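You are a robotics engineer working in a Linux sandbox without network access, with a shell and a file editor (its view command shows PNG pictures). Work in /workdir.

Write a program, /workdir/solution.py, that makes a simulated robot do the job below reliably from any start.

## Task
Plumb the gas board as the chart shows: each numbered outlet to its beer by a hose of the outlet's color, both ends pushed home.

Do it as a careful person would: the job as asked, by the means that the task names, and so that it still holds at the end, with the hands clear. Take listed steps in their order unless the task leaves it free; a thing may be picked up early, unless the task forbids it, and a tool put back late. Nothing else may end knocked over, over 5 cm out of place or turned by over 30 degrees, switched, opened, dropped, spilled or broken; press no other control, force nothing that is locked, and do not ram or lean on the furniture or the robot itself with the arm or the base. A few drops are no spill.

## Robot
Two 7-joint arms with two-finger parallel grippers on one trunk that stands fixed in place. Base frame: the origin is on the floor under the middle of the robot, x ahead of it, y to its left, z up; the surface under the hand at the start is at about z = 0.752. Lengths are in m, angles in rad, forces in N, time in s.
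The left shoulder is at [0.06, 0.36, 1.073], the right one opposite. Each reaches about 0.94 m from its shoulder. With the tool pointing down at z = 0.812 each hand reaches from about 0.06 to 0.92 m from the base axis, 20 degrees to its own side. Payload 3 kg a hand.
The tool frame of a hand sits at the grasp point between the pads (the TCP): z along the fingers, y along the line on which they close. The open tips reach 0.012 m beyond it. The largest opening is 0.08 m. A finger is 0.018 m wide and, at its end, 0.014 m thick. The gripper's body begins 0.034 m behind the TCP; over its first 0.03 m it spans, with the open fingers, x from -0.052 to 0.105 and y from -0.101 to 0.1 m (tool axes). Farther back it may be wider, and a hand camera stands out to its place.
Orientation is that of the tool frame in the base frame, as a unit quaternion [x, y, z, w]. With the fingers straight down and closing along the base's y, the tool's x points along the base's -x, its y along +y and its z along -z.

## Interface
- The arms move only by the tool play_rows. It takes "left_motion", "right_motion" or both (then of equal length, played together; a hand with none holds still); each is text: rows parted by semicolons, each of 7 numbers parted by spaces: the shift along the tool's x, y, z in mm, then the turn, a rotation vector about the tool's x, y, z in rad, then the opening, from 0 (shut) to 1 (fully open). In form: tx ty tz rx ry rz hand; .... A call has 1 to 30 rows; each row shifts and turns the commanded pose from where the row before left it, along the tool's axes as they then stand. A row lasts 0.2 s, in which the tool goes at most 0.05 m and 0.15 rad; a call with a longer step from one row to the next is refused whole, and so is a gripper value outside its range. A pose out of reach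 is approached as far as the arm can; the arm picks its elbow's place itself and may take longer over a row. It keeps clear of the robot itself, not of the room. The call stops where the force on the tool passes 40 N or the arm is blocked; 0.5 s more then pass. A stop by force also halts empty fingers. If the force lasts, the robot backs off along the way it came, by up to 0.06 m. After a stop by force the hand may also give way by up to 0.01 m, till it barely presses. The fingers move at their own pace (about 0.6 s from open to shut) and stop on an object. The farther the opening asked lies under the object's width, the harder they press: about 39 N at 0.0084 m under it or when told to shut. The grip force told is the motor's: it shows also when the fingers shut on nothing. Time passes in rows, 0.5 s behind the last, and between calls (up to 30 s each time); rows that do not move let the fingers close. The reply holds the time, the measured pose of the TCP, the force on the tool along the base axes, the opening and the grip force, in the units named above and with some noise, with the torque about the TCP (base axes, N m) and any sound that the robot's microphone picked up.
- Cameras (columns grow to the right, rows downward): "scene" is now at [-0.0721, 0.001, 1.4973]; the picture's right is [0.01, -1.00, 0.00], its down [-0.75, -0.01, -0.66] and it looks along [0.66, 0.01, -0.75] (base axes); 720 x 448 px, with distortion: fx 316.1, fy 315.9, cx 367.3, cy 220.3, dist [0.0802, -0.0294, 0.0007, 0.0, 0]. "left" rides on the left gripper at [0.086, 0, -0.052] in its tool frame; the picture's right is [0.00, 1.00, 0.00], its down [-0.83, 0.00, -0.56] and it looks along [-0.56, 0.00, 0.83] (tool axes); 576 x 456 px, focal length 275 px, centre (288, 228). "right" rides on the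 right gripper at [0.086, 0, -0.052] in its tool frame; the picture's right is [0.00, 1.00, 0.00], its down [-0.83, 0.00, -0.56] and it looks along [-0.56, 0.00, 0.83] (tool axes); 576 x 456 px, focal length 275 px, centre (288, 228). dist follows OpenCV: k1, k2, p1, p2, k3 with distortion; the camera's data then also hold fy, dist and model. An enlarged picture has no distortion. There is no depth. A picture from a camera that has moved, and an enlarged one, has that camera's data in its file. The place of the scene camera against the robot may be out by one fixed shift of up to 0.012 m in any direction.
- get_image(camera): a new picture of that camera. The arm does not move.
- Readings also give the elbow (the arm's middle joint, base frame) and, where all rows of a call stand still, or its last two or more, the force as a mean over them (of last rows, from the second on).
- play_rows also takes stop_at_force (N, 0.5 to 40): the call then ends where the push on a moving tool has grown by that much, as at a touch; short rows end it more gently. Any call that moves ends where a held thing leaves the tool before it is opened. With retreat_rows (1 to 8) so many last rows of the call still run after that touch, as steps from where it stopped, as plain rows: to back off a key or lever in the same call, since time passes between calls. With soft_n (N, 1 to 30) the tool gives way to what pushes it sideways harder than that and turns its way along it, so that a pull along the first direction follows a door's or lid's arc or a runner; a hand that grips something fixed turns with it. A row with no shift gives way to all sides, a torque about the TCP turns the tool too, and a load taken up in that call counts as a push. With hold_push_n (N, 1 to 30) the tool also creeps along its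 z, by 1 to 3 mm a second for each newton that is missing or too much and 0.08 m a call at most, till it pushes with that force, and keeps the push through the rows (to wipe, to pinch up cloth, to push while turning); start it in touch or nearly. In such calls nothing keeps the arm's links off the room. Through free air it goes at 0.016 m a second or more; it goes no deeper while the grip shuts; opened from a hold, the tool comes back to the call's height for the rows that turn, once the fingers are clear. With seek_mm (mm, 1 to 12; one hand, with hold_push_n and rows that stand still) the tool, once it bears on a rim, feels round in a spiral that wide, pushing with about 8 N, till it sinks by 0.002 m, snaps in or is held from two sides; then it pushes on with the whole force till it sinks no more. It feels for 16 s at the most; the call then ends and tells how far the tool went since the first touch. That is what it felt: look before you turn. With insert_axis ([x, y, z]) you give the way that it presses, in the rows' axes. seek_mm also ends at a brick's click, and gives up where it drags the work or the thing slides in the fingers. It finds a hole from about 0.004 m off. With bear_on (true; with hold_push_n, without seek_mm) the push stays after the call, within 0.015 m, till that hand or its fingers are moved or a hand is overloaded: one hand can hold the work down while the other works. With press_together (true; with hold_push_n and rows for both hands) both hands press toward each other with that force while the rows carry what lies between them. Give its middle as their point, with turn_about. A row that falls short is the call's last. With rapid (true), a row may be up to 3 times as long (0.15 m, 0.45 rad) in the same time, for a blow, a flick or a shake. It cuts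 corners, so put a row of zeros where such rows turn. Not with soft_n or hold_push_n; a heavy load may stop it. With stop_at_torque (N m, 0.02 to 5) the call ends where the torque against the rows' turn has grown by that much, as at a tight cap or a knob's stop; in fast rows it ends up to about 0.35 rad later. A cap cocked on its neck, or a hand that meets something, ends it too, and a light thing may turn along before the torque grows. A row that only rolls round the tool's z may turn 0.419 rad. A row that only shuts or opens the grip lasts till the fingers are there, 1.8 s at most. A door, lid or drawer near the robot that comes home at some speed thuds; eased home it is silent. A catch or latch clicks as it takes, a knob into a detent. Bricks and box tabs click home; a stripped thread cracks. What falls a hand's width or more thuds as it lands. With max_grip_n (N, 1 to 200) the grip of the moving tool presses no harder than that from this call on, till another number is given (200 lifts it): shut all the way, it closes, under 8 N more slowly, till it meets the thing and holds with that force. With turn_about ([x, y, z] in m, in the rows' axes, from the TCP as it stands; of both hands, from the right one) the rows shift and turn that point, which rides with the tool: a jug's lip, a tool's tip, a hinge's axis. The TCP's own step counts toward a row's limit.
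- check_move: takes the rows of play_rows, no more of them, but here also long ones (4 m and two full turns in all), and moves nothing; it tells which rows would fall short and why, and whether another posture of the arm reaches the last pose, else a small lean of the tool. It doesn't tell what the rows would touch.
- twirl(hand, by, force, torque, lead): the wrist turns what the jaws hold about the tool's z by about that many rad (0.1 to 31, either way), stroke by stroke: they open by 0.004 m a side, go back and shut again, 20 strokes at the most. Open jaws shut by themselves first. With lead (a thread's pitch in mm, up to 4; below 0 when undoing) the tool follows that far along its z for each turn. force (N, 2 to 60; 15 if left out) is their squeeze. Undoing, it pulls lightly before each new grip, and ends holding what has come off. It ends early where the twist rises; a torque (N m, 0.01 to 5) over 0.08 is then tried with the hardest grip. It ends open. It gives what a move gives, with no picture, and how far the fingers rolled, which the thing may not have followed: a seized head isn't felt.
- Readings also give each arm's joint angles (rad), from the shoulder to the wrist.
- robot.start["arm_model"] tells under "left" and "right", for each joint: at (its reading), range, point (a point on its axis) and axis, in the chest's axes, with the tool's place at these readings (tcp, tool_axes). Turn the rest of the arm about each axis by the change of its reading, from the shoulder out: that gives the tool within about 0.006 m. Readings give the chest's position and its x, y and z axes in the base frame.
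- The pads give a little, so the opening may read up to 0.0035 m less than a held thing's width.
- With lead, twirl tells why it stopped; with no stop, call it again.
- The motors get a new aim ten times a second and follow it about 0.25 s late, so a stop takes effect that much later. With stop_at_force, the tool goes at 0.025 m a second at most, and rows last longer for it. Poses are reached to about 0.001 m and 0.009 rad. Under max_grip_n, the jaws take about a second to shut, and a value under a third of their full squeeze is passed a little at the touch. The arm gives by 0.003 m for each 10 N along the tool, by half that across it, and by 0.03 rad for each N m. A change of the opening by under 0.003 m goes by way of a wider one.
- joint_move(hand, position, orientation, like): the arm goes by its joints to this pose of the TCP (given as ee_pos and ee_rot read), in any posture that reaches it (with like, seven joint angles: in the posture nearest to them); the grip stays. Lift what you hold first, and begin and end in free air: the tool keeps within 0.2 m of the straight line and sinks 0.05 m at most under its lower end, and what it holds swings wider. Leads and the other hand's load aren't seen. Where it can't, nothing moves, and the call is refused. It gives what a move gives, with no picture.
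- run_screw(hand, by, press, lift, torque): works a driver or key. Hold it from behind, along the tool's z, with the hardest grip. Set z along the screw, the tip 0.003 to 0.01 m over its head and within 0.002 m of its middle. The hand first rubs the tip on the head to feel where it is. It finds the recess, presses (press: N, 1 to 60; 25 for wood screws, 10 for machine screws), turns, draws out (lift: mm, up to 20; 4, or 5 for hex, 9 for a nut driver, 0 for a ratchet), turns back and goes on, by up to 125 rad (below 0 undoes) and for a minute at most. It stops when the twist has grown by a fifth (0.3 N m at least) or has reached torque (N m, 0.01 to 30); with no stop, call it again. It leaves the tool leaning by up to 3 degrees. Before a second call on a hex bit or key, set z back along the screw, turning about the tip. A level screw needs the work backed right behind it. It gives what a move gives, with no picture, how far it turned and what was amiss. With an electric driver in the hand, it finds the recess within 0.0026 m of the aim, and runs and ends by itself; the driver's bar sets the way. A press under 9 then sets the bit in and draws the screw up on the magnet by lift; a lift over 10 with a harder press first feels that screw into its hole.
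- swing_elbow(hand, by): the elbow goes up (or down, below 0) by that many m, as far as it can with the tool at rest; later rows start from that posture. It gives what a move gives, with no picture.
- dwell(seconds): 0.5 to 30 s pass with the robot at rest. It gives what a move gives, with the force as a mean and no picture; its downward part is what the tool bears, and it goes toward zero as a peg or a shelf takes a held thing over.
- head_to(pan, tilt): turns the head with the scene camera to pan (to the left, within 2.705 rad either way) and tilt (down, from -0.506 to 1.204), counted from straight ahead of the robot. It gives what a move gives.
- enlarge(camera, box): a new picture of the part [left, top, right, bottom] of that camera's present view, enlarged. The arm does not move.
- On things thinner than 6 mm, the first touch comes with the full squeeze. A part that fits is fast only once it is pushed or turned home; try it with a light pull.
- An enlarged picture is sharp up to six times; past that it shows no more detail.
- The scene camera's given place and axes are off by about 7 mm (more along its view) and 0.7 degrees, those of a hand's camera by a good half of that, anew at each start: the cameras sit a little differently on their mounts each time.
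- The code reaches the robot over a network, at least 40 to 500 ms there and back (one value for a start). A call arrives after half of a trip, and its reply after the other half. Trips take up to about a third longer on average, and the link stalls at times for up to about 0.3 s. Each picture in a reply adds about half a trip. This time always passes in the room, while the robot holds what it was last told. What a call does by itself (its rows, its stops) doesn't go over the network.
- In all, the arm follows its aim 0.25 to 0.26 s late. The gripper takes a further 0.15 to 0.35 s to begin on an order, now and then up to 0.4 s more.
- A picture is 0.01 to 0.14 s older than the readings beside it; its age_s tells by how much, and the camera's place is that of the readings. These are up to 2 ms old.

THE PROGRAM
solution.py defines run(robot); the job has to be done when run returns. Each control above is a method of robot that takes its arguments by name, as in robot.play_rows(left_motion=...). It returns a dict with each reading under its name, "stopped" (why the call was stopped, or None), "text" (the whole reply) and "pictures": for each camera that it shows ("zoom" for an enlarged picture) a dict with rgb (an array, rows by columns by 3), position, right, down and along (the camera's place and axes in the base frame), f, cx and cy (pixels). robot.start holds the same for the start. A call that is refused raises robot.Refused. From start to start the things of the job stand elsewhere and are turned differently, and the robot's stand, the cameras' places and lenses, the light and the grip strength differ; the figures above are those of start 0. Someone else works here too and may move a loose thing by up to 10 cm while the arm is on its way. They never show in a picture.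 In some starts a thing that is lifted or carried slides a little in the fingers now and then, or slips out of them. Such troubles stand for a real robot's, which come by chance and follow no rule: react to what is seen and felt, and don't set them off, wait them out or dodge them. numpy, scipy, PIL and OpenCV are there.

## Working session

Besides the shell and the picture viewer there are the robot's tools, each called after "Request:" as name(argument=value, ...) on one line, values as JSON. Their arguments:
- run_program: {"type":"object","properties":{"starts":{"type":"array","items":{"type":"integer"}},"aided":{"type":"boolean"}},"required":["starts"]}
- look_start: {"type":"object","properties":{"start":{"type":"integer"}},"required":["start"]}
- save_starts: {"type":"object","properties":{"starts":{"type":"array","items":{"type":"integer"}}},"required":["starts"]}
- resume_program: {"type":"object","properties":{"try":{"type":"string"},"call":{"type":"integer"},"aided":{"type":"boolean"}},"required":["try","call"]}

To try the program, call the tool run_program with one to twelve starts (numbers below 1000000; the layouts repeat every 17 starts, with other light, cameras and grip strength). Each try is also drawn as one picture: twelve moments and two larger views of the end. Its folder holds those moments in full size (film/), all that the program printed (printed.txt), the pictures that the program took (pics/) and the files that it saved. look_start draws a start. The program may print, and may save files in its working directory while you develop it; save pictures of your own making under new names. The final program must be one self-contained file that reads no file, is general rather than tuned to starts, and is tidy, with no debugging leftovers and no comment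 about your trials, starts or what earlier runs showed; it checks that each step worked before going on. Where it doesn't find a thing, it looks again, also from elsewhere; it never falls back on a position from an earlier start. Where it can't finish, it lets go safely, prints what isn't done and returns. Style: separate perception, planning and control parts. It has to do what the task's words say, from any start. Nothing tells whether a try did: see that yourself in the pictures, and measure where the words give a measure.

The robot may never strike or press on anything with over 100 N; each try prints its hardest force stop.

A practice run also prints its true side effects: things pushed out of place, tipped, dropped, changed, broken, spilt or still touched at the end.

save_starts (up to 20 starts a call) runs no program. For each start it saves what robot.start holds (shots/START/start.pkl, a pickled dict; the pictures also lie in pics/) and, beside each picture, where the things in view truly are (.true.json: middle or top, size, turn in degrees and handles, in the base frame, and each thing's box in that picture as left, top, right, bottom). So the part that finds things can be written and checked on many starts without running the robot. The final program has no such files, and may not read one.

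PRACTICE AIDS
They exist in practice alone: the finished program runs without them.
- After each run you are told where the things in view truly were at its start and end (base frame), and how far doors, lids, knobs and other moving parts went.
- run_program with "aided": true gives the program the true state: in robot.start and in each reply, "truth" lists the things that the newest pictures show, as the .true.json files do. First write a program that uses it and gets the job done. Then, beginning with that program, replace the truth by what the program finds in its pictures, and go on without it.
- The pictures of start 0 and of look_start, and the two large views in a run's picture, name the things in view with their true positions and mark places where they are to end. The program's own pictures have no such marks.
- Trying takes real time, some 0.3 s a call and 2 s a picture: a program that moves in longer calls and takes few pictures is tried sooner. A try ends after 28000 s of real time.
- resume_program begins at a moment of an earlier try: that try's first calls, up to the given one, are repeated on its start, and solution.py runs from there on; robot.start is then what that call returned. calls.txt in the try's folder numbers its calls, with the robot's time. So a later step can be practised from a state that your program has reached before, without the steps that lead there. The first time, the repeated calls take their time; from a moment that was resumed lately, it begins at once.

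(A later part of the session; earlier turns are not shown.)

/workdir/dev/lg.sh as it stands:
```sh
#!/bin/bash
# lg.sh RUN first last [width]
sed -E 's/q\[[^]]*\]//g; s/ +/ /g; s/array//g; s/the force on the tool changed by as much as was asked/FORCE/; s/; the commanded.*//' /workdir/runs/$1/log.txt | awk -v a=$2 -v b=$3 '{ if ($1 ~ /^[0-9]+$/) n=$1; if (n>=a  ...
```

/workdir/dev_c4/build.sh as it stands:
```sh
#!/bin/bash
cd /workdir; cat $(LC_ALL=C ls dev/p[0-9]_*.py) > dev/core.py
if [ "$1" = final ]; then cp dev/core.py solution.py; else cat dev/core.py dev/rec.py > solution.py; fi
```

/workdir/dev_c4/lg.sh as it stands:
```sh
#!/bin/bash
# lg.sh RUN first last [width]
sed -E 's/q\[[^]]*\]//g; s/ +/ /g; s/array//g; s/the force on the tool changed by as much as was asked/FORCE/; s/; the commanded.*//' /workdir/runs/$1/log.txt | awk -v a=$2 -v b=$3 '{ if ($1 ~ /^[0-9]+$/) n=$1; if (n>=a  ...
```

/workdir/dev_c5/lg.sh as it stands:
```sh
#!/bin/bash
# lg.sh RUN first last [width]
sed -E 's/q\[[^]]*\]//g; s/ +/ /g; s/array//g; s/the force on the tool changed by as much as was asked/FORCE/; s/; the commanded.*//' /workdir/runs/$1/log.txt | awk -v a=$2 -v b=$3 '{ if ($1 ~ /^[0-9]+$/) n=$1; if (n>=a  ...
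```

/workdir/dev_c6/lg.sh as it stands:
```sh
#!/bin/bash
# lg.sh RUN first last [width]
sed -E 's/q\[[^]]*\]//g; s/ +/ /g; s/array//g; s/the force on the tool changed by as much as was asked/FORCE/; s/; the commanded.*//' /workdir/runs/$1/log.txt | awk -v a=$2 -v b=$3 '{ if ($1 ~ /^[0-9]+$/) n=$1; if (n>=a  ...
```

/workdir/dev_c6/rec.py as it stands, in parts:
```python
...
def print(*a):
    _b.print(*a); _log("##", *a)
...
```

Request:
run_program(starts=[68,71,74,77], aided=true)

```text
start 68: the program ran to its end; ended at 2732 s after 1268 calls; force stops 0; side effects: gb red1 a on the floor; gb red1 b on the floor; picture: runs/020_start68/film.png
truly, at the start (base frame, m): red gas hose middle [0.488, 0.344, 0.744]; red hose plug middle [0.469, 0.25, 0.748], turned -170.0 degrees; red hose plug middle [0.536, 0.261, 0.748], turned -171.0 degrees; red gas hose middle [0.619, -0.427, 0.744]; red hose plug middle [0.587, -0.337, 0.748], turned -1.0 degrees; red hose plug middle [0.655, -0.339, 0.748], turned -1.0 degrees; red gas hose middle [0.736, 0.317, 0.744]; red hose plug middle [0.721, 0.223, 0.748], turned -169.0 degrees; red hose plug middle [0.787, 0.236, 0.748], turned -169.0 degrees; red gas hose middle [0.721, -0.366, 0.744]; red hose plug middle [0.73, -0.271, 0.748], turned -26.0 degrees; red hose plug middle [0.791, -0.301, 0.748], turned -26.0 degrees; blue gas hose middle [0.64, 0.359, 0.744]; blue hose plug middle [0.593, 0.276, 0.748], turned 171.0 degrees; blue hose plug middle [0.66, 0.266, 0.748], turned 171.0 degrees; blue gas hose middle [0.462, -0.396, 0.744]
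truly, at the end (base frame, m): red gas hose middle [0.706, -0.045, 0.776]; red hose plug middle [0.72, 0.086, 0.782], turned 0.0 degrees; red hose plug middle [0.632, -0.145, 0.782], turned 179.0 degrees; red gas hose middle [0.411, 0.499, 0.006]; red hose plug middle [0.461, 0.416, 0.009], turned 52.0 degrees; red hose plug middle [0.495, 0.465, 0.009], turned 44.0 degrees; red gas hose middle [0.587, -0.046, 0.786]; red hose plug middle [0.5, -0.145, 0.782], turned 0.0 degrees; red hose plug middle [0.632, 0.086, 0.782], turned -180.0 degrees; red gas hose middle [0.735, -0.021, 0.782]; red hose plug middle [0.72, -0.145, 0.782], turned 180.0 degrees; red hose plug middle [0.676, 0.086, 0.782], turned 0.0 degrees; blue gas hose middle [0.559, -0.02, 0.781]; blue hose plug middle [0.5, 0.086, 0.782], turned 0.0 degrees; blue hose plug middle [0.544, -0.145, 0.782], turned 180.0 degrees; blue gas hose middle [0.633, -0.013, 0.78]
Setback: forced
The hose slipped out of the right hand.
Setback: forced
The hose slipped out of the right hand.
Setback: forced
The hose slipped out of the right hand.
Setback: forced
The hose slipped out of the right hand.
Setback: no plug is seen to hang still from the hose
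The hose slipped out of the left hand.
The hose slipped out of the left hand.
Setback: no hose that is needed lies where it can be taken
Setback: no hose that is needed lies where it can be taken
Setback: no hose that is needed lies where it can be taken
Setback: no hose that is needed lies where it can be taken
Setback: no hose that is needed lies where it can be taken
Setback: no hose that is needed lies where it can be taken
Setback: no hose that is needed lies where it can be taken
Setback: no hose that is needed lies where it can be taken
Setback: no hose that is needed lies where it can be taken
Setback: no hose that is needed lies where it can be taken
Setback: no hose that is needed lies where it can be taken
Setback: no hose that is needed lies where it can be taken
Setback: no hose that is needed lies where it can be taken
Setback: no hose that is needed lies where it can be taken
Setback: no hose that is needed lies where it can be taken
Setback: no hose that is needed lies where it can be taken
Setback: no hose that is needed lies where it can be taken
Setback: no hose that is needed lies where it can be taken
Setback: no hose that is needed lies where it can be taken
Setback: no hose that is needed lies where it can be taken
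Setback: no hose that is needed lies where it can be taken
Not done: outlet 4 has 0 of its two plugs home.

start 71: the program ran to its end; ended at 1336 s after 659 calls; force stops 0; side effects: none; picture: runs/020_start71/film.png
truly, at the start (base frame, m): red gas hose middle [0.534, 0.259, 0.744]; red hose plug middle [0.497, 0.171, 0.748], turned 178.0 degrees; red hose plug middle [0.565, 0.169, 0.748], turned 178.0 degrees; red gas hose middle [0.664, -0.486, 0.744]; red hose plug middle [0.631, -0.396, 0.748], turned -1.0 degrees; red hose plug middle [0.699, -0.397, 0.748], turned 0.0 degrees; red gas hose middle [0.741, 0.268, 0.744]; red hose plug middle [0.74, 0.172, 0.748], turned -160.0 degrees; red hose plug middle [0.803, 0.195, 0.748], turned -160.0 degrees; red gas hose middle [0.817, -0.438, 0.744]; red hose plug middle [0.744, -0.376, 0.748], turned 29.0 degrees; red hose plug middle [0.803, -0.343, 0.748], turned 29.0 degrees; blue gas hose middle [0.653, 0.266, 0.744]; blue hose plug middle [0.623, 0.176, 0.748], turned -177.0 degrees; blue hose plug middle [0.691, 0.179, 0.748], turned -178.0 degrees; blue gas hose middle [0.591, -0.418, 0.744]
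truly, at the end (base frame, m): red gas hose middle [0.756, -0.094, 0.781]; red hose plug middle [0.77, 0.035, 0.782], turned 0.0 degrees; red hose plug middle [0.682, -0.195, 0.782], turned 180.0 degrees; red gas hose middle [0.785, -0.071, 0.781]; red hose plug middle [0.77, -0.195, 0.782], turned 180.0 degrees; red hose plug middle [0.726, 0.035, 0.782], turned 0.0 degrees; red gas hose middle [0.676, -0.08, 0.789]; red hose plug middle [0.638, -0.195, 0.782], turned 0.0 degrees; red hose plug middle [0.638, 0.035, 0.782], turned -179.0 degrees; red gas hose middle [0.637, -0.095, 0.774]; red hose plug middle [0.55, -0.195, 0.782], turned 180.0 degrees; red hose plug middle [0.682, 0.035, 0.782], turned 0.0 degrees; blue gas hose middle [0.609, -0.071, 0.781]; blue hose plug middle [0.55, 0.035, 0.782], turned 0.0 degrees; blue hose plug middle [0.594, -0.195, 0.782], turned 180.0 degrees; blue gas hose middle [0.678, -0.066, 0.773]
Setback: forced
The hose slipped out of the left hand.
Setback: forced
The hose slipped out of the left hand.
Setback: forced
The hose slipped out of the left hand.
Setback: forced
The hose slipped out of the left hand.
Setback: no plug is seen to hang still from the hose
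The hose slipped out of the left hand.
All lines are plumbed as the chart shows.

start 74: the program ran to its end; ended at 1212 s after 640 calls; force stops 0; side effects: none; picture: runs/020_start74/film.png
truly, at the start (base frame, m): red gas hose middle [0.54, 0.332, 0.744]; red hose plug middle [0.518, 0.239, 0.748], turned -172.0 degrees; red hose plug middle [0.585, 0.248, 0.748], turned -172.0 degrees; red gas hose middle [0.688, -0.452, 0.746]; red hose plug middle [0.632, -0.375, 0.748], turned 16.0 degrees; red hose plug middle [0.691, -0.359, 0.749], turned 19.0 degrees; red gas hose middle [0.847, 0.255, 0.744]; red hose plug middle [0.822, 0.163, 0.748], turned -175.0 degrees; red hose plug middle [0.889, 0.17, 0.748], turned -175.0 degrees; red gas hose middle [0.757, -0.437, 0.748]; red hose plug middle [0.742, -0.344, 0.748], turned -12.0 degrees; red hose plug middle [0.804, -0.354, 0.748], turned -9.0 degrees; blue gas hose middle [0.655, 0.32, 0.744]; blue hose plug middle [0.637, 0.226, 0.748], turned -170.0 degrees; blue hose plug middle [0.704, 0.238, 0.748], turned -170.0 degrees; blue gas hose middle [0.508, -0.466, 0.744]
truly, at the end (base frame, m): red gas hose middle [0.755, -0.094, 0.772]; red hose plug middle [0.77, 0.035, 0.782], turned 0.0 degrees; red hose plug middle [0.682, -0.195, 0.782], turned 179.0 degrees; red gas hose middle [0.784, -0.071, 0.774]; red hose plug middle [0.77, -0.195, 0.782], turned 179.0 degrees; red hose plug middle [0.726, 0.035, 0.782], turned 0.0 degrees; red gas hose middle [0.673, -0.079, 0.801]; red hose plug middle [0.638, 0.035, 0.783], turned -1.0 degrees; red hose plug middle [0.638, -0.195, 0.782], turned 180.0 degrees; red gas hose middle [0.614, -0.079, 0.798]; red hose plug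 middle [0.55, -0.195, 0.782], turned 179.0 degrees; red hose plug middle [0.681, 0.035, 0.782], turned 178.0 degrees; blue gas hose middle [0.609, -0.071, 0.773]; blue hose plug middle [0.55, 0.035, 0.782], turned 1.0 degrees; blue hose plug middle [0.594, -0.195, 0.782], turned 180.0 degrees; blue gas hose middle [0.682, -0.064, 0.78]
Setback: forced
The hose slipped out of the right hand.
Setback: forced
The hose slipped out of the right hand.
Setback: forced
The hose slipped out of the left hand.
Setback: forced
The hose slipped out of the left hand.
Setback: no plug is seen to hang still from the hose
The hose slipped out of the right hand.
All lines are plumbed as the chart shows.

start 77: the program ran to its end; ended at 1561 s after 816 calls; force stops 0; side effects: none; picture: runs/020_start77/film.png
truly, at the start (base frame, m): red gas hose middle [0.506, 0.257, 0.744]; red hose plug middle [0.512, 0.162, 0.748], turned -156.0 degrees; red hose plug middle [0.574, 0.19, 0.748], turned -156.0 degrees; red gas hose middle [0.701, -0.478, 0.744]; red hose plug middle [0.631, -0.411, 0.748], turned 25.0 degrees; red hose plug middle [0.693, -0.382, 0.748], turned 26.0 degrees; red gas hose middle [0.795, 0.254, 0.744]; red hose plug middle [0.77, 0.162, 0.748], turned -174.0 degrees; red hose plug middle [0.838, 0.168, 0.748], turned -175.0 degrees; red gas hose middle [0.821, -0.423, 0.744]; red hose plug middle [0.772, -0.341, 0.748], turned 10.0 degrees; red hose plug middle [0.838, -0.328, 0.748], turned 11.0 degrees; blue gas hose middle [0.674, 0.304, 0.744]; blue hose plug middle [0.652, 0.211, 0.748], turned -173.0 degrees; blue hose plug middle [0.719, 0.22, 0.748], turned -173.0 degrees; blue gas hose middle [0.489, -0.443, 0.744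]
truly, at the end (base frame, m): red gas hose middle [0.756, -0.095, 0.781]; red hose plug middle [0.682, -0.195, 0.782], turned -1.0 degrees; red hose plug middle [0.77, 0.035, 0.782], turned 180.0 degrees; red gas hose middle [0.641, -0.08, 0.809]; red hose plug middle [0.638, -0.195, 0.782], turned 180.0 degrees; red hose plug middle [0.638, 0.035, 0.782], turned 180.0 degrees; red gas hose middle [0.637, -0.095, 0.784]; red hose plug middle [0.682, 0.035, 0.782], turned 0.0 degrees; red hose plug middle [0.55, -0.195, 0.782], turned 179.0 degrees; red gas hose middle [0.784, -0.071, 0.788]; red hose plug middle [0.77, -0.195, 0.782], turned 180.0 degrees; red hose plug middle [0.726, 0.035, 0.782], turned 0.0 degrees; blue gas hose middle [0.609, -0.07, 0.78]; blue hose plug middle [0.55, 0.035, 0.782], turned 1.0 degrees; blue hose plug middle [0.594, -0.195, 0.782], turned 179.0 degrees; blue gas hose middle [0.681, -0.065, 0.777]
Setback: forced
The hose slipped out of the left hand.
Setback: forced
The hose slipped out of the left hand.
Setback: forced
The hose slipped out of the right hand.
Setback: forced
The hose slipped out of the left hand.
Setback: no plug is seen to hang still from the hose
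The hose slipped out of the left hand.
Setback: the plug sticks in its socket
Setback: the fingers met something on their way down
Setback: no plug is seen to hang still from the hose
Setback: no plug is seen to hang still from the hose
Setback: no plug is seen to hang still from the hose
Setback: no plug is seen to hang still from the hose
Setback: no plug is seen to hang still from the hose
Setback: no plug is seen to hang still from the hose
Setback: the hanging plug wasn't taken well
All lines are plumbed as the chart shows.
```

```bash
cd /workdir; bash dev/lg.sh 020_start68 1 1300 200 | sed 's/make_lines\///' | awk '/FORCED DROP/{n++} n>=5' | head -120
```

```text
## FORCED DROP left
 482 [793.0] take_free_plug/hanging_plug/_drop | l [0.552 0.06 1.19 ] F[ 0. 0.2 -0.3] op 48.0 59.6 thud, thud
 483 [794.4] take_free_plug/hanging_plug/_drop | l [0.552 0.06 1.19 ] F[0.2 0.2 0.1] op 0.0 59.6 
## Setback: no plug is seen to hang still from the hose
 484 [795.5] feel_holds/wait op 0.0 59.6 
## The hose slipped out of the left hand.
 485 [796.6] feel_holds/set_grip/hold_still | l [0.552 0.06 1.19 ] F[ 0. -0.4 -0.2] op 26.8 59.6 
 486 [799.6] take_up_work/park/park/swing | l [0.36 0.55 1.05] F[ 0.4 -0.4 0. ] op 26.8 59.6 
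 487 [800.3] take_up_work/park/park/rise | r [ 0.645 -0.1 1.029] F[ 0.1 -0.8 0. ] op 26.8 59.6 
 488 [804.0] take_up_work/park/park/swing | r [ 0.359 -0.55 1.05 ] F[1. 0. 0.1] op 26.8 59.6 
 489 take_up_work/check_sockets/look_at_board/look_closely/look picture 105 scene
 standing_out 0.0s 0.5
 standing_out 0.0s 2.5
 standing_out 0.0s 0.5
 standing_out 0.0s 2.5
 standing_out 0.0s 1.5
 standing_out 0.0s 2.0
 standing_out 0.0s 1.0
 standing_out 0.0s 2.0
 490 [808.1] take_up_work/fetch_hose/find_grasp/search_board/look_down/look_from/move | l [0.583 0.003 1.041] F[ 0.4 0. -0.8] op 80.0 59.6 
 491 take_up_work/fetch_hose/find_grasp/search_board/look_down/look_from/look picture 106 left
 492 [811.0] take_up_work/fetch_hose/find_grasp/search_board/look_down/park/swing | l [0.36 0.55 1.05] F[ 0.1 0.5 -0.4] op 80.0 59.6 
 493 [814.7] take_up_work/fetch_hose/find_grasp/search_board/look_down/look_from/move | r [ 0.581 -0.064 1.041] F[ 0.8 -0.3 -0.3] op 80.0 79.5 
 494 take_up_work/fetch_hose/find_grasp/search_board/look_down/look_from/look picture 107 right
 495 [818.0] take_up_work/fetch_hose/find_grasp/search_board/look_down/park/swing | r [ 0.36 -0.55 1.05] F[-0.3 0.4 0.1] op 80.0 79.5 
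 496 take_up_work/fetch_hose/find_grasp/search_board/look_closely/look picture 108 scene
 seek_plugs 4.7s ('red', [(0.77, ([0.582, 0.018, 0.792]), ([-1. , -0.01, 0.05]))])
 seek_plugs 4.0s ('blue', [])
 497 [832.5] take_up_work/fetch_hose/set_out/move | l [0.63 0.021 1.09 ] F[0. 0.3 0. ] op 18.6 79.5 
 498 [835.4] take_up_work/fetch_hose/look_from/move | l [ 0.638 -0.051 0.908] F[-0.3 0.3 -0.1] op 18.6 79.5 
 499 take_up_work/fetch_hose/look_from/look picture 109 left
 500 [837.3] take_up_work/fetch_hose/look_from/move | l [0.631 0.019 0.844] F[-0.1 0.1 0.3] op 18.6 79.5 
 501 take_up_work/fetch_hose/look_from/look picture 110 left
 refit_spot 0.0s (False, (([ 0.0003, -0.0003, 0.001 ]), ([ 0.9655, 0.0126, -0.2601]), 'err [54. 0.8 -5.6] tilt 75/93'))
 502 [838.2] take_up_work/fetch_hose/settle/move | l [0.63 0.019 0.821] F[0.1 0.8 0.4] op 18.6 79.5 
 503 [840.4] take_up_work/fetch_hose | l [0.632 0.018 0.803] F[0. 0.1 0.4] op 18.6 79.5 
 504 [842.4] take_up_work/fetch_hose | l [0.63 0.018 0.798] F[ 0.4 0. -0.5] op 18.6 79.5 
 505 [843.5] take_up_work/fetch_hose/set_grip/hold_still | l [0.63 0.018 0.798] F[ 0. -0.1 -0.1] op 5.3 79.5 
 506 [846.9] take_up_work/fetch_hose/move | l [0.63 0.019 1.09 ] F[ 0.6 0.4 -0.5] op 5.3 79.5 
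 507 [847.9] feel_holds/wait op 5.3 79.5 
 508 [850.5] take_free_plug/hold_up_for/set_out/swing | l [0.552 0.06 1.182] F[-0.2 1. -0.3] op 5.3 79.5 
 509 [854.2] take_free_plug/hold_up_for/set_out/swing | r [ 0.6 -0.2 1.057] F[-1.5 1.1 -0.6] op 5.3 79.5 
 510 [860.7] take_free_plug/hold_up_for/wait op 5.3 79.5 
 511 [863.2] take_free_plug/look_from/move | r [ 0.554 -0.1 0.998] F[-0.3 0.1 -0.5] op 5.3 59.3 
 512 take_free_plug/look_from/look picture 111 right
 513 [865.1] take_free_plug/look_from/move | r [ 0.645 -0.1 0.996] F[ 0.1 -0.7 -1.3] op 5.3 59.3 
 514 take_free_plug/look_from/look picture 112 right
 seek_plugs 3.1s ('red', [(0.78, ([0.59 , 0.062, 1.01 ]), ([-0.41, -0.02, -0.91]))])
 hanging_plug 3.1s (0.78, ([-0.0104, 0.0019, 0.0128]), ([-0.4081, -0.0165, -0.9128]), 'err [-0.4 0.8 1.6] tilt 24/27')
 515 [870.3] take_free_plug/move | r [0.592 0.018 1.012] F[ 0.2 -0.1 -0.3] op 5.3 39.5 
 516 take_free_plug/look picture 113 right
 517 [871.6] take_free_plug/settle/move | r [0.589 0.062 1.013] F[-0.1 -0.1 -0.5] op 5.3 39.5 
 518 [872.4] take_free_plug/settle/step | r [0.59 0.062 1.012] F[-0.5 -0.3 0.3] op 5.3 39.5 
 519 [873.6] take_free_plug/set_grip/hold_still | r [0.59 0.062 1.012] F[-0. -0. -0.3] op 5.3 16.8 
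 520 take_free_plug/measure_hold/look picture 114 right
 held_plug 0.5s (([ 1.7, 0. , -0.3]), 1.3, 'was', ([2., 0., 0.]), 'err [0.4 1.3 1.4] tilt 25/24')
 521 [875.2] feel_holds/wait op 5.3 16.8 
 522 [877.0] let_end_hang | l [0.591 0.191 1.088] F[-0.3 0.3 -0.3] op 5.3 16.8 
 523 [878.4] let_end_hang/set_grip/hold_still | l [0.591 0.191 1.088] F[-0.1 -0. 0.1] op 59.6 16.8 
 524 [879.9] let_end_hang/step | l [0.59 0.27 1.147] F[-0.7 1.4 -0.1] op 59.6 16.8 
 525 [882.0] let_end_hang/park/swing | l [0.36 0.55 1.05] F[-0.8 0.3 -0.2] op 59.6 16.7 
 526 [883.0] feel_holds/wait op 59.6 16.7 
 527 [884.4] take_free_plug/hold_up_for/rise | r [0.591 0.062 1.082] F[ 0. 0. -0.7] op 59.6 16.7 
 528 take_free_plug/hold_up_for/measure_hold/look picture 115 right
 held_plug 0.6s (([1.9, 0. , 0.1]), 1.1, 'was', ([ 1.7, 0. , -0.3]), 'err [1. 1.1 1. ] tilt 25/24')
 529 [889.4] take_free_plug/hold_up_for/set_out/move | r [ 0.551 -0.06 1.181] F[-0.1 0.8 -0.2] op 59.6 16.8 
 530 [893.0] take_free_plug/hold_up_for/set_out/swing | l [0.6 0.2 1.057] F[ 0. -0.2 0.3] op 59.6 16.7 
 531 [895.4] take_free_plug/look_from/move | l [0.556 0.102 0.998] F[ 0.3 -0.1 -0.4] op 59.6 16.7 
 532 take_free_plug/look_from/look picture 116 left
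 533 [897.0] take_free_plug/look_from/move | l [0.647 0.098 0.996] F[0.3 0. 0.1] op 59.6 16.7 
 534 take_free_plug/look_from/look picture 117 left
 seek_plugs 3.3s ('red', [(0.91, ([ 0.617, -0.002, 1.008]), ([-0.5 , 0.19, -0.84]))])
 hanging_plug 3.3s (0.91, ([0.0174, 0.0581, 0.0107]), ([-0.5016, 0.1944, -0.843 ]), 'err [ 1.1 -0.6 -0.3] tilt 33/33')
 535 [902.4] take_free_plug/move | l [0.621 0.04 1.017] F[-0.3 0.6 -0.3] op 39.9 16.7 
 536 take_free_plug/look picture 118 left
 537 [904.4] take_free_plug/settle/move | l [ 0.618 -0.002 1.008] F[0.2 0.9 1. ] op 39.9 16.7 
 538 [905.9] take_free_plug/settle/step | l [ 0.617 -0.004 1.009] F[-0.3 -0.1 -0.5] op 39.9 16.7 
 539 [906.6] take_free_plug/settle/step | l [ 0.618 -0.002 1.009] F[0. 0.1 0.3] op 39.9 16.7 
 540 [907.8] take_free_plug/set_grip/hold_still | l [ 0.618 -0.002 1.009] F[-0.1 0. -0.2] op 15.7 16.7 
 541 take_free_plug/measure_hold/look picture 119 left
 held_plug 0.6s (([2.2, 0. , 0.3]), 1.4, 'was', ([2., 0., 0.]), 'err [ 0.1 0.1 -0.8] tilt 32/32')
 542 [909.5] feel_holds/wait op 15.6 16.7 
 543 [913.9] plug_in_first/move | l [0.502 0.071 0.889] F[-0.5 0.1 0.3] | r [ 0.499 -0.116 0.81 ] F[0.2 0.1 0.6] op 15.6 16.7 
 544 plug_in_first/measure_hold/look picture 120 left
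 held_plug 0.7s (([2.4, 0. , 0.9]), 0.3, 'was', ([2.2, 0. , 0.3]), 'err [-0.1 -0.1 0.1] tilt 66/65')
 545 plug_in_first/plug_in/measure_hold/look picture 121 right
 held_plug 0.8s (([ 1.4, -0. , -0.6]), 2.7, 'was', ([1.9, 0. , 0.1]), 'err [ 0.3 1.5 -0.1] tilt 89/92')
 546 [916.8] plug_in_first/plug_in/move | r [ 0.5 -0.114 0.779] F[ 0.3 -0.4 -0.3] op 15.6 16.7 
 547 [917.6] plug_in_first/plug_in/settle/move | r [ 0.5 -0.122 0.781] F[ 0.3 1.1 -0.1] op 15.6 16.7 
 548 [918.3] plug_in_first/plug_in/settle/step | r [ 0.5 -0.121 0.781] F[-0.1 -1.2 -0.3] op 15.6 16.7 
 549 [921.6] plug_in_first/plug_in/push_home/step | r [ 0.5 -0.138 0.781] F[ 2.3 -3.8 -1.3] op 15.6 16.8 snap STOP stopped in row 13 (right hand): FORCE
 550 [922.5] plug_in_first/plug_in/push_home/relax/hold_still | r [ 0.5 -0.138 0.781] F[ 3.6 -4.5 -2.5] op 15.6 16.8 
 551 [923.3] plug_in_first/plug_in/push_home/relax/step | r [ 0.5 -0.138 0.781] F[ 0. -2.8 0.4] op 15.6 16.8 
 552 [924.2] plug_in_first/plug_in/push_home/relax/hold_still | r [ 0.5 -0.138 0.781] F[ 0.3 -3. 0.7] op 15.6 16.8 
 553 [925.0] plug_in_first/plug_in/push_home/relax/step | r [ 0.5 -0.138 0.781] F[-2.6 -1.6 1.2] op 15.6 16.7 
 554 [926.0] plug_in_first/plug_in/push_home/relax/hold_still | r [ 0.5 -0.138 0.781] F[-2.8 -0.2 1.2] op 15.6 16.8 
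 555 [926.7] plug_in_first/plug_in/push_home/relax/step | r [ 0.5 -0.138 0.781] F[ 0.7 -0.5 0.1] op 15.6 16.8 
 556 [928.1] plug_in_first/plug_in/push_home/stands_a_pull/step | r [ 0.5 -0.138 0.781] F[ 2.1 -4.8 0.2] op 15.6 16.8 
 557 [930.2] plug_in_first/plug_in/push_home/step | r [ 0.5 -0.139 0.781] F[ 2.7 18.3 -3.1] op 15.6 16.7 
 558 [931.0] plug_in_first/plug_in/push_home/step | r [ 0.5 -0.139 0.781] F[0. 0.3 0. ] op 15.6 16.7 
 559 [932.2] plug_in_first/plug_in/let_go/set_grip/hold_still | r [ 0.5 -0.139 0.781] F[ 0.4 -0.1 0.1] op 15.6 26.7 
 560 [934.5] plug_in_first/plug_in/let_go | r [ 0.448 -0.217 1.038] F[-0.1 0.1 -0.4] op 15.6 26.7 
 561 [936.5] plug_in_first/plug_in/let_go/park/swing | r [ 0.36 -0.551 1.05 ] F[ 0.4 0. -0.9] op 15.6 26.7 
 562 [937.5] feel_holds/wait op 15.6 26.7 
 563 [939.7] plug_in_second/move | l [0.632 0.053 0.81 ] F[ 0.2 0.6 -0.2] op 15.6 26.7 
 564 plug_in_second/plug_in/measure_hold/look picture 122 left
 held_plug 0.6s (([2.3, 0. , 0.6]), 0.9, 'was', ([2.4, 0. , 0.9]), 'err [ 0. 0.4 -0.1] tilt 90/89')
 565 [941.9] plug_in_second/plug_in/move | l [0.631 0.054 0.781] F[-0.2 -0.1 0.7] op 15.6 26.7 
 566 [942.6] plug_in_second/plug_in/settle/move | l [0.633 0.06 0.783] F[-0.6 0.5 1.2] op 15.6 26.7 
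 567 [943.4] plug_in_second/plug_in/settle/step | l [0.632 0.06 0.783] F[-0.1 -0.3 -0.3] op 15.1 26.7 
 568 [947.2] plug_in_second/plug_in/push_home/step | l [0.632 0.081 0.783] F[ 4.5 -11.7 0.8] op 15.0 26.7 snap
 569 [948.1] plug_in_second/plug_in/push_home/relax/hold_still | l [0.632 0.081 0.783] F[ 3.8 -12.2 0.1] op 15.0 26.7 
 570 [948.9] plug_in_second/plug_in/push_home/relax/step | l [0.632 0.081 0.783] F[-0.8 -3.9 -0.5] op 15.0 26.7 
 571 [949.9] plug_in_second/plug_in/push_home/relax/hold_still | l [0.632 0.081 0.783] F[-0.2 -4.3 -0. ] op 15.0 26.7 
 572 [950.6] plug_in_second/plug_in/push_home/relax/step | l [0.632 0.081 0.783] F[-1.5 -2.4 0.8] op 15.0 26.7 
 573 [951.6] plug_in_second/plug_in/push_home/relax/hold_still | l [0.632 0.081 0.783] F[-1.8 -2.5 0.6] op 15.0 26.7 
 574 [952.3] plug_in_second/plug_in/push_home/relax/step | l [0.632 0.081 0.783] F[-1.6 -0.8 1. ] op 15.0 26.7 
 575 [953.7] plug_in_second/plug_in/push_home/stands_a_pull/step | l [0.632 0.081 0.783] F[-4.3 5.2 2. ] op 15.0 26.7 
 576 [955.6] plug_in_second/plug_in/push_home/step | l [0.632 0.081 0.783] F[ 4.2 -18.1 0.2] op 15.0 26.7 
 577 [956.5] plug_in_second/plug_in/push_home/step | l [0.632 0.081 0.783] F[-0.9 -2.4 -0.2] op 15.0 26.7 
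```

```bash
cd /workdir; bash dev/lg.sh 020_start68 582 625 200 | sed 's/make_lines\///' | grep -v standing_out
```

```text
 582 take_up_work/check_sockets/look_at_board/look_closely/look picture 123 scene
 583 take_up_work/fetch_hose/find_grasp/search_from_head/look_closely/look picture 124 scene
 584 take_up_work/fetch_hose/find_grasp/search_from_head/look_closely/look picture 125 scene
 survey 0.6s ([], 0)
 survey 1.4s ([('r', [0.592, -0.372], 1), ('r', [0.626, -0.381], 1)], 29)
 585 [969.2] take_up_work/fetch_hose/set_out/move | r [ 0.623 -0.429 1.09 ] F[-0.1 0.7 -0.6] op 27.1 17.5 
 586 [971.6] take_up_work/fetch_hose/look_from/move | r [ 0.556 -0.413 0.864] F[ 0.5 -0.5 -0.6] op 27.1 17.5 
 587 take_up_work/fetch_hose/look_from/look picture 126 right
 588 [973.7] take_up_work/fetch_hose/look_from/move | r [ 0.622 -0.43 0.799] F[-0.7 -0.3 0.3] op 27.1 17.5 
 589 take_up_work/fetch_hose/look_from/look picture 127 right
 refit_spot 0.1s (False, (([-0.0023, 0.0006, 0.0011]), ([0.1828, 0.9831, 0. ]), 'err [ -7.1 -47.6 -3.8] tilt 90/90'))
 590 [974.8] take_up_work/fetch_hose/settle/move | r [ 0.622 -0.428 0.776] F[-0.7 0.1 -0.4] op 27.1 17.5 
 591 [976.9] take_up_work/fetch_hose | r [ 0.621 -0.429 0.758] F[0.2 0.2 0.1] op 27.1 17.5 
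 592 [978.7] take_up_work/fetch_hose | r [ 0.621 -0.429 0.754] F[ 0.5 -0.4 0.9] op 27.1 17.5 
 593 [979.8] take_up_work/fetch_hose/set_grip/hold_still | r [ 0.621 -0.429 0.754] F[-0.2 0. 0.1] op 27.1 5.4 
 594 [983.6] take_up_work/fetch_hose/move | r [ 0.622 -0.43 1.09 ] F[-0.9 0.1 0.5] op 27.1 5.4 
 595 [984.7] feel_holds/wait op 27.1 5.4 
 596 [988.4] take_free_plug/hold_up_for/set_out/move | r [ 0.553 -0.062 1.184] F[0. 0.9 0.6] op 27.1 5.4 
 597 [992.0] take_free_plug/hold_up_for/set_out/swing | l [0.6 0.2 1.057] F[0. 1. 0.] op 27.1 5.4 
 598 [998.5] take_free_plug/hold_up_for/wait op 27.1 5.4 
 599 [1000.9] take_free_plug/look_from/move | l [0.556 0.101 0.998] F[-0.2 -0.4 0.1] op 60.1 5.4 
 600 take_free_plug/look_from/look picture 128 left
 601 [1002.7] take_free_plug/look_from/move | l [0.646 0.1 0.996] F[-0.7 0.6 0.4] op 60.1 5.4 
 602 take_free_plug/look_from/look picture 129 left
 seek_plugs 3.6s ('red', [(0.82, ([ 0.546, -0.066, 0.979]), ([ 0.5 , -0.17, -0.85]))])
 hanging_plug 3.6s (0.82, ([-0.054 , -0.0063, -0.0181]), ([ 0.5008, -0.1744, -0.8478]), 'err [ 0.3 2.1 -1.1] tilt 32/31')
 603 [1008.1] take_free_plug/move | l [ 0.548 -0.022 0.975] F[-0.1 -0.4 0.9] op 40.1 5.4 
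 604 take_free_plug/look picture 130 left
 605 [1009.4] take_free_plug/settle/move | l [ 0.547 -0.062 0.979] F[ 0.1 -0.5 0.3] op 40.1 5.4 
 606 [1010.1] take_free_plug/settle/step | l [ 0.547 -0.062 0.979] F[-0.3 0.6 0. ] op 40.1 5.4 
 607 [1010.9] take_free_plug/settle/step | l [ 0.547 -0.062 0.981] F[ 0.4 0.3 -0.1] op 40.1 5.4 
 608 [1012.2] take_free_plug/set_grip/hold_still | l [ 0.547 -0.062 0.98 ] F[-0.1 0. -0. ] op 16.1 5.4 
 609 take_free_plug/measure_hold/look picture 131 left
 held_plug 0.6s (([-2.2, -0. , -6.1]), -0.6, 'was', ([2., 0., 0.]), 'err [ 0.1 -0.3 0.8] tilt 29/29')
 610 [1014.0] feel_holds/wait op 16.1 5.4 
 611 [1015.8] let_end_hang | l [ 0.546 -0.063 1.034] F[0.2 0. 0.1] | r [ 0.553 -0.061 1.235] F[ 0.3 0.6 -0.8] op 15.8 5.4 
 612 [1016.7] let_end_hang | r [ 0.554 -0.069 1.23 ] F[ 0.2 -1.5 0.7] op 0.1 5.4 STOP stopped in row 2 (left hand): the held thing left the tool
 613 [1018.1] let_end_hang/set_grip/hold_still | r [ 0.553 -0.068 1.23 ] F[ 0.3 -0.2 -0.2] op 0.1 59.7 thud
 614 [1019.7] let_end_hang/step | r [ 0.553 -0.147 1.29 ] F[ 0.4 0.8 -0.3] op 0.1 59.7 
 615 [1022.3] let_end_hang/park/swing | r [ 0.36 -0.55 1.05] F[-0.5 0. -0.1] op 0.1 59.7 
 616 [1023.4] feel_holds/wait op 0.1 59.7 
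## The hose slipped out of the left hand.
 617 [1024.7] feel_holds/set_grip/hold_still | l [ 0.546 -0.063 1.033] F[ 0.1 0.1 -0.4] op 27.1 59.7 
 618 [1029.1] take_up_work/park/park/swing | l [0.36 0.55 1.05] F[ 0.4 0.4 -0.8] op 27.1 59.7 
 619 take_up_work/check_sockets/look_at_board/look_closely/look picture 132 scene
 620 [1033.2] take_up_work/fetch_hose/find_grasp/search_board/look_down/look_from/move | l [0.596 0.013 1.042] F[-0.6 -1. 0.4] op 79.8 59.7 thud, thud, thud
 621 take_up_work/fetch_hose/find_grasp/search_board/look_down/look_from/look picture 133 left
 622 [1036.1] take_up_work/fetch_hose/find_grasp/search_board/look_down/park/swing | l [0.36 0.55 1.05] F[-0.3 0.4 0. ] op 79.8 59.7 
 623 [1039.8] take_up_work/fetch_hose/find_grasp/search_board/look_down/look_from/move | r [ 0.593 -0.072 1.042] F[ 0. -0.5 -0.5] op 79.8 79.6 
 624 take_up_work/fetch_hose/find_grasp/search_board/look_down/look_from/look picture 134 right
 625 [1042.3] take_up_work/fetch_hose/find_grasp/search_board/look_down/park/swing | r [ 0.36 -0.551 1.05 ] F[-0.1 0. -0.4] op 79.8 79.6 
```

```bash
cd /workdir; cat > tmp/holds.py <<'E'
import re,glob,numpy as np
rows=[]
for f in sorted(glob.glob('runs/01[569]_*/log.txt')+glob.glob('runs/020_*/log.txt')):
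    L=open(f).read().split('\n')
    for i,l in enumerate(L):
        m=re.search(r'take_free_plug/measure_hold/look picture \d+ (\w+)',l)
        if m:
            h=re.search(r'array\(\[([^]]*)\]\), (-?[\d.]+),',L[i+1])
            op=re.search(r'op ([\d.]+) ([\d.]+)',L[i-1]).groups()
            holder=float(op[1 if m.group(1)=='left' else 0])
            nxt=next((L[j+1] for j in range(i+2,min(i+25,len(L))) if re.search(r'measure_hold/look picture \d+ '+m.group(1),L[j])),'')
            n=re.search(r'array\(\[([^]]*)\]\), (-?[\d.]+),',nxt)
            v=lambda h: h and (np.array(h.group(1).split(','),float)[[0,2]].tolist()+[float(h.group(2))])
            rows.append((v(h),v(n),'tube' if holder<11 else 'plug',f[5:20]))
good=[r for r in rows if r[0]]
print(len(rows),len(good),'tube',sum(r[2]=='tube' for r in rows))
a=np.array([r[0] for r in good]); print(np.percentile(a,[1,5,50,95,99],axis=0))
for r in rows:
    if not r[0] or abs(r[0][1])>2.5 or abs(r[0][0]-2)>2.5 or abs(r[0][2])>10: print(r)
E
python3 tmp/holds.py; bash dev/lg.sh 020_start77 1 1300 170 | sed 's/make_lines\///' | grep -B12 -A14 "plug sticks" | grep -v standing
```

```text
279 278 tube 21
[[-0.369 -5.715 -2.823]
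 [ 0.785 -1.815 -0.9  ]
 [ 1.9   -0.1    1.3  ]
 [ 2.5    0.9    3.515]
 [ 2.9    1.638  5.023]]
(None, [1.7, -1.1, 1.9], 'tube', '015_start48/log')
([-0.6, -7.6, 20.7], [-0.9, -8.7, 20.9], 'plug', '015_start56/log')
([-0.2, -4.7, 26.1], None, 'plug', '015_start56/log')
([-0.2, -3.9, 1.3], [0.3, -4.2, 0.9], 'tube', '015_start57/log')
([1.9, -5.6, 1.2], [2.4, -5.5, 0.8], 'plug', '016_start225427')
([2.5, -4.6, 0.2], [3.4, -4.4, 0.0], 'plug', '016_start994208')
([0.9, 2.8, 0.6], [1.3, 2.8, 1.1], 'tube', '019_start20518/')
([-0.3, -4.5, -1.9], None, 'tube', '019_start562213')
([0.1, -3.0, 0.7], [-0.0, -3.1, 0.4], 'tube', '019_start57/log')
([-2.2, -6.1, -0.6], None, 'tube', '020_start68/log')
([-5.2, -14.7, 2.6], [1.1, -1.6, 1.3], 'tube', '020_start77/log')
 487 [886.9] take_up_work/unplug/set_out/move | l [0.595 0.024 0.982] F[ 0.2 0.4 -1.1] op 27.6 59.9 
 488 [888.8] take_up_work/unplug/settle/move | l [0.596 0.022 0.812] F[-0.1 0.3 0.2] op 27.6 59.9 
 489 [889.8] take_up_work/unplug/settle/step | l [0.594 0.024 0.812] F[-0.1 0.4 0.3] op 27.6 59.9 
 490 [890.6] take_up_work/unplug/settle/step | l [0.594 0.022 0.811] F[ 0.2 -0.4 0.2] op 27.6 59.9 
 491 [893.7] take_up_work/unplug/move | l [0.594 0.023 0.784] F[ 1.9 -1. 2.8] op 27.9 59.9 
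 492 [895.1] take_up_work/unplug/set_grip/hold_still | l [0.594 0.023 0.783] F[ 1.3 -2. 3. ] op 15.9 59.9 
 493 [897.9] take_up_work/unplug/draw_out/step | l [0.594 0.02 0.782] F[-1.6 2.9 0.9] op 15.0 59.9 STOP stopped in row 11 (left hand): FORCE
 494 [899.0] take_up_work/unplug/set_grip/hold_still | l [0.593 0.02 0.782] F[ 1.5 -0.2 0. ] op 27.0 59.9 
## Setback: the plug sticks in its socket
 495 [900.2] feel_holds/wait op 27.0 59.9 
 496 [902.5] take_up_work/park/park/rise | l [0.591 0.02 1.03 ] F[-0.2 -0.6 -0.8] op 27.0 59.9 
 497 [905.0] take_up_work/park/park/swing | l [0.359 0.55 1.05 ] F[ 0.6 -0.1 0.9] op 27.0 59.9 
 498 take_up_work/check_sockets/look_at_board/look_closely/look picture 109 scene
 499 [909.6] take_up_work/fetch_hose/find_grasp/search_board/look_down/look_from/move | l [ 0.633 -0.047 1.039] F[-0.2 0. 0.5] op 79.8 59.9 
 500 take_up_work/fetch_hose/find_grasp/search_board/look_down/look_from/look picture 110 left
```

```bash
cd /workdir; bash dev/lg.sh 020_start77 1 1300 150 | sed 's/make_lines\///' | awk '/fingers met/{n=1} n' | grep -E "##|picture|seek_plugs|set_grip|refit" | head -60
```

```text
## Setback: the fingers met something on their way down
 518 take_up_work/check_sockets/look_at_board/look_closely/look picture 115 scene
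 520 take_up_work/fetch_hose/find_grasp/search_board/look_down/look_from/look picture 116 left
 523 take_up_work/fetch_hose/find_grasp/search_board/look_down/look_from/look picture 117 right
 525 take_up_work/fetch_hose/find_grasp/search_board/look_closely/look picture 118 scene
 seek_plugs 5.9s ('red', [(0.78, ([ 0.578, -0.018, 0.784]), ([-0.98, 0.18, 0. ]))])
 seek_plugs 4.8s ('blue', [(0.63, ([ 0.577, -0.017, 0.784]), ([-0.99, 0.14, 0.08]))])
 528 take_up_work/fetch_hose/look_from/look picture 119 left
 530 take_up_work/fetch_hose/look_from/look picture 120 left
 refit_spot 0.4s (True, (([-0.0001, 0. , -0.0004]), ([-0.981 , 0.1855, 0.056 ]), 'err [ 0.8 -0.3 -0.5] tilt 93/93'))
 536 [999.8] take_up_work/fetch_hose/set_grip/hold_still | l [ 0.581 -0.019 0.792] F[ 0.2 -0.9 0.2] op 16.8 79.5 
 539 take_free_plug/hold_up_for/measure_hold/look picture 121 left
 543 take_free_plug/look_from/look picture 122 right
 545 take_free_plug/look_from/look picture 123 right
 seek_plugs 3.3s ('red', [])
## Setback: no plug is seen to hang still from the hose
 548 take_free_plug/hold_up_for/measure_hold/look picture 124 left
 553 take_free_plug/look_from/look picture 125 right
 555 take_free_plug/look_from/look picture 126 right
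 seek_plugs 3.3s ('red', [])
## Setback: no plug is seen to hang still from the hose
 558 take_free_plug/hold_up_for/measure_hold/look picture 127 left
 563 take_free_plug/look_from/look picture 128 right
 565 take_free_plug/look_from/look picture 129 right
 seek_plugs 3.2s ('red', [])
## Setback: no plug is seen to hang still from the hose
 568 take_free_plug/hold_up_for/measure_hold/look picture 130 left
 573 take_free_plug/look_from/look picture 131 right
 575 take_free_plug/look_from/look picture 132 right
 seek_plugs 2.9s ('red', [])
## Setback: no plug is seen to hang still from the hose
 584 [1118.9] lay_down/let_go/set_grip/hold_still | l [ 0.683 -0.036 0.793] F[ 0.3 0.2 -0.1] op 49.6 59.6 
 588 take_up_work/check_sockets/look_at_board/look_closely/look picture 133 scene
 590 take_up_work/check_sockets/look_down/look_from/look picture 134 left
 594 take_up_work/fetch_hose/find_grasp/search_board/look_down/look_from/look picture 135 left
 597 take_up_work/fetch_hose/find_grasp/search_board/look_down/look_from/look picture 136 right
 599 take_up_work/fetch_hose/find_grasp/search_board/look_closely/look picture 137 scene
 seek_plugs 5.6s ('red', [(0.85, ([ 0.68 , -0.044, 0.774]), ([0.03, 1. , 0.02])), (0.82, ([ 0.722, -0.047, 0.767]), ([-0.28, 0.95, 0.13]))])
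 seek_plugs 4.9s ('blue', [])
 602 take_up_work/fetch_hose/look_from/look picture 138 right
 604 take_up_work/fetch_hose/look_from/look picture 139 right
 refit_spot 0.2s (True, (([-0.0001, -0.0016, 0.0008]), ([ 0.0717, 0.9971, -0.024 ]), 'err [ 0. -0.8 0.5] tilt 89/88'))
 608 [1177.7] take_up_work/fetch_hose/set_grip/hold_still | r [ 0.68 -0.047 0.782] F[0. 0.3 0.2] op 79.5 16.2 
 611 take_free_plug/hold_up_for/measure_hold/look picture 140 right
 615 take_free_plug/look_from/look picture 141 left
 617 take_free_plug/look_from/look picture 142 left
 seek_plugs 1.3s ('red', [])
## Setback: no plug is seen to hang still from the hose
 620 take_free_plug/hold_up_for/measure_hold/look picture 143 right
 625 take_free_plug/look_from/look picture 144 left
 627 take_free_plug/look_from/look picture 145 left
 seek_plugs 1.7s ('red', [])
## Setback: no plug is seen to hang still from the hose
 630 take_free_plug/hold_up_for/measure_hold/look picture 146 right
 635 take_free_plug/look_from/look picture 147 left
 637 take_free_plug/look_from/look picture 148 left
 seek_plugs 2.9s ('red', [(0.77, ([0.601, 0.039, 1.008]), ([-0.48, 0.65, -0.58]))])
 639 take_free_plug/look picture 149 left
 642 [1249.3] take_free_plug/set_grip/hold_still | l [0.602 0.039 1.009] F[ 0.2 -0.1 0.1] op 15.4 16.4 
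 643 take_free_plug/measure_hold/look picture 150 left
```

```bash
cd /workdir; ls; ls dev; wc -l dev/*.py; cat dev/build.sh
```

```text
dev
dev_c4
dev_c5
dev_c6
pics
runs
shots
solution.py
start0
tmp
__pycache__
aid.py
build.sh
core.py
dig.sh
geo.py
kin.py
lg.sh
lib0.py
mont.py
p0_head.py
p1_dims.py
p2_view.py
p3_chart.py
p4_plug.py
p4_q_hose.py
p5_arm.py
p6_plan.py
p7_ctl.py
p8_job.py
pushes.py
rec.py
rec_drop.py
show.py
t_ba.py
t_board.py
t_prof.py
    35 dev/aid.py
  1795 dev/core.py
    14 dev/geo.py
    36 dev/kin.py
    42 dev/lib0.py
    14 dev/mont.py
   113 dev/p0_head.py
    46 dev/p1_dims.py
   231 dev/p2_view.py
    99 dev/p3_chart.py
   232 dev/p4_plug.py
   164 dev/p4_q_hose.py
    71 dev/p5_arm.py
   212 dev/p6_plan.py
   190 dev/p7_ctl.py
   437 dev/p8_job.py
    20 dev/pushes.py
    68 dev/rec.py
    28 dev/rec_drop.py
    44 dev/show.py
    22 dev/t_ba.py
    23 dev/t_board.py
     9 dev/t_prof.py
  3945 total
#!/bin/bash
# build.sh [final | drop "{0:'second'}"]
cd /workdir; cat $(LC_ALL=C ls dev/p[0-9]_*.py) > dev/core.py
if [ "$1" = final ]; then cp dev/core.py solution.py; else cat dev/core.py dev/rec.py > solution.py; fi
if [ "$1" = drop ]; then sed "s/__DROPS__/$2/" dev/rec_drop.py >> solution.py; fi
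```

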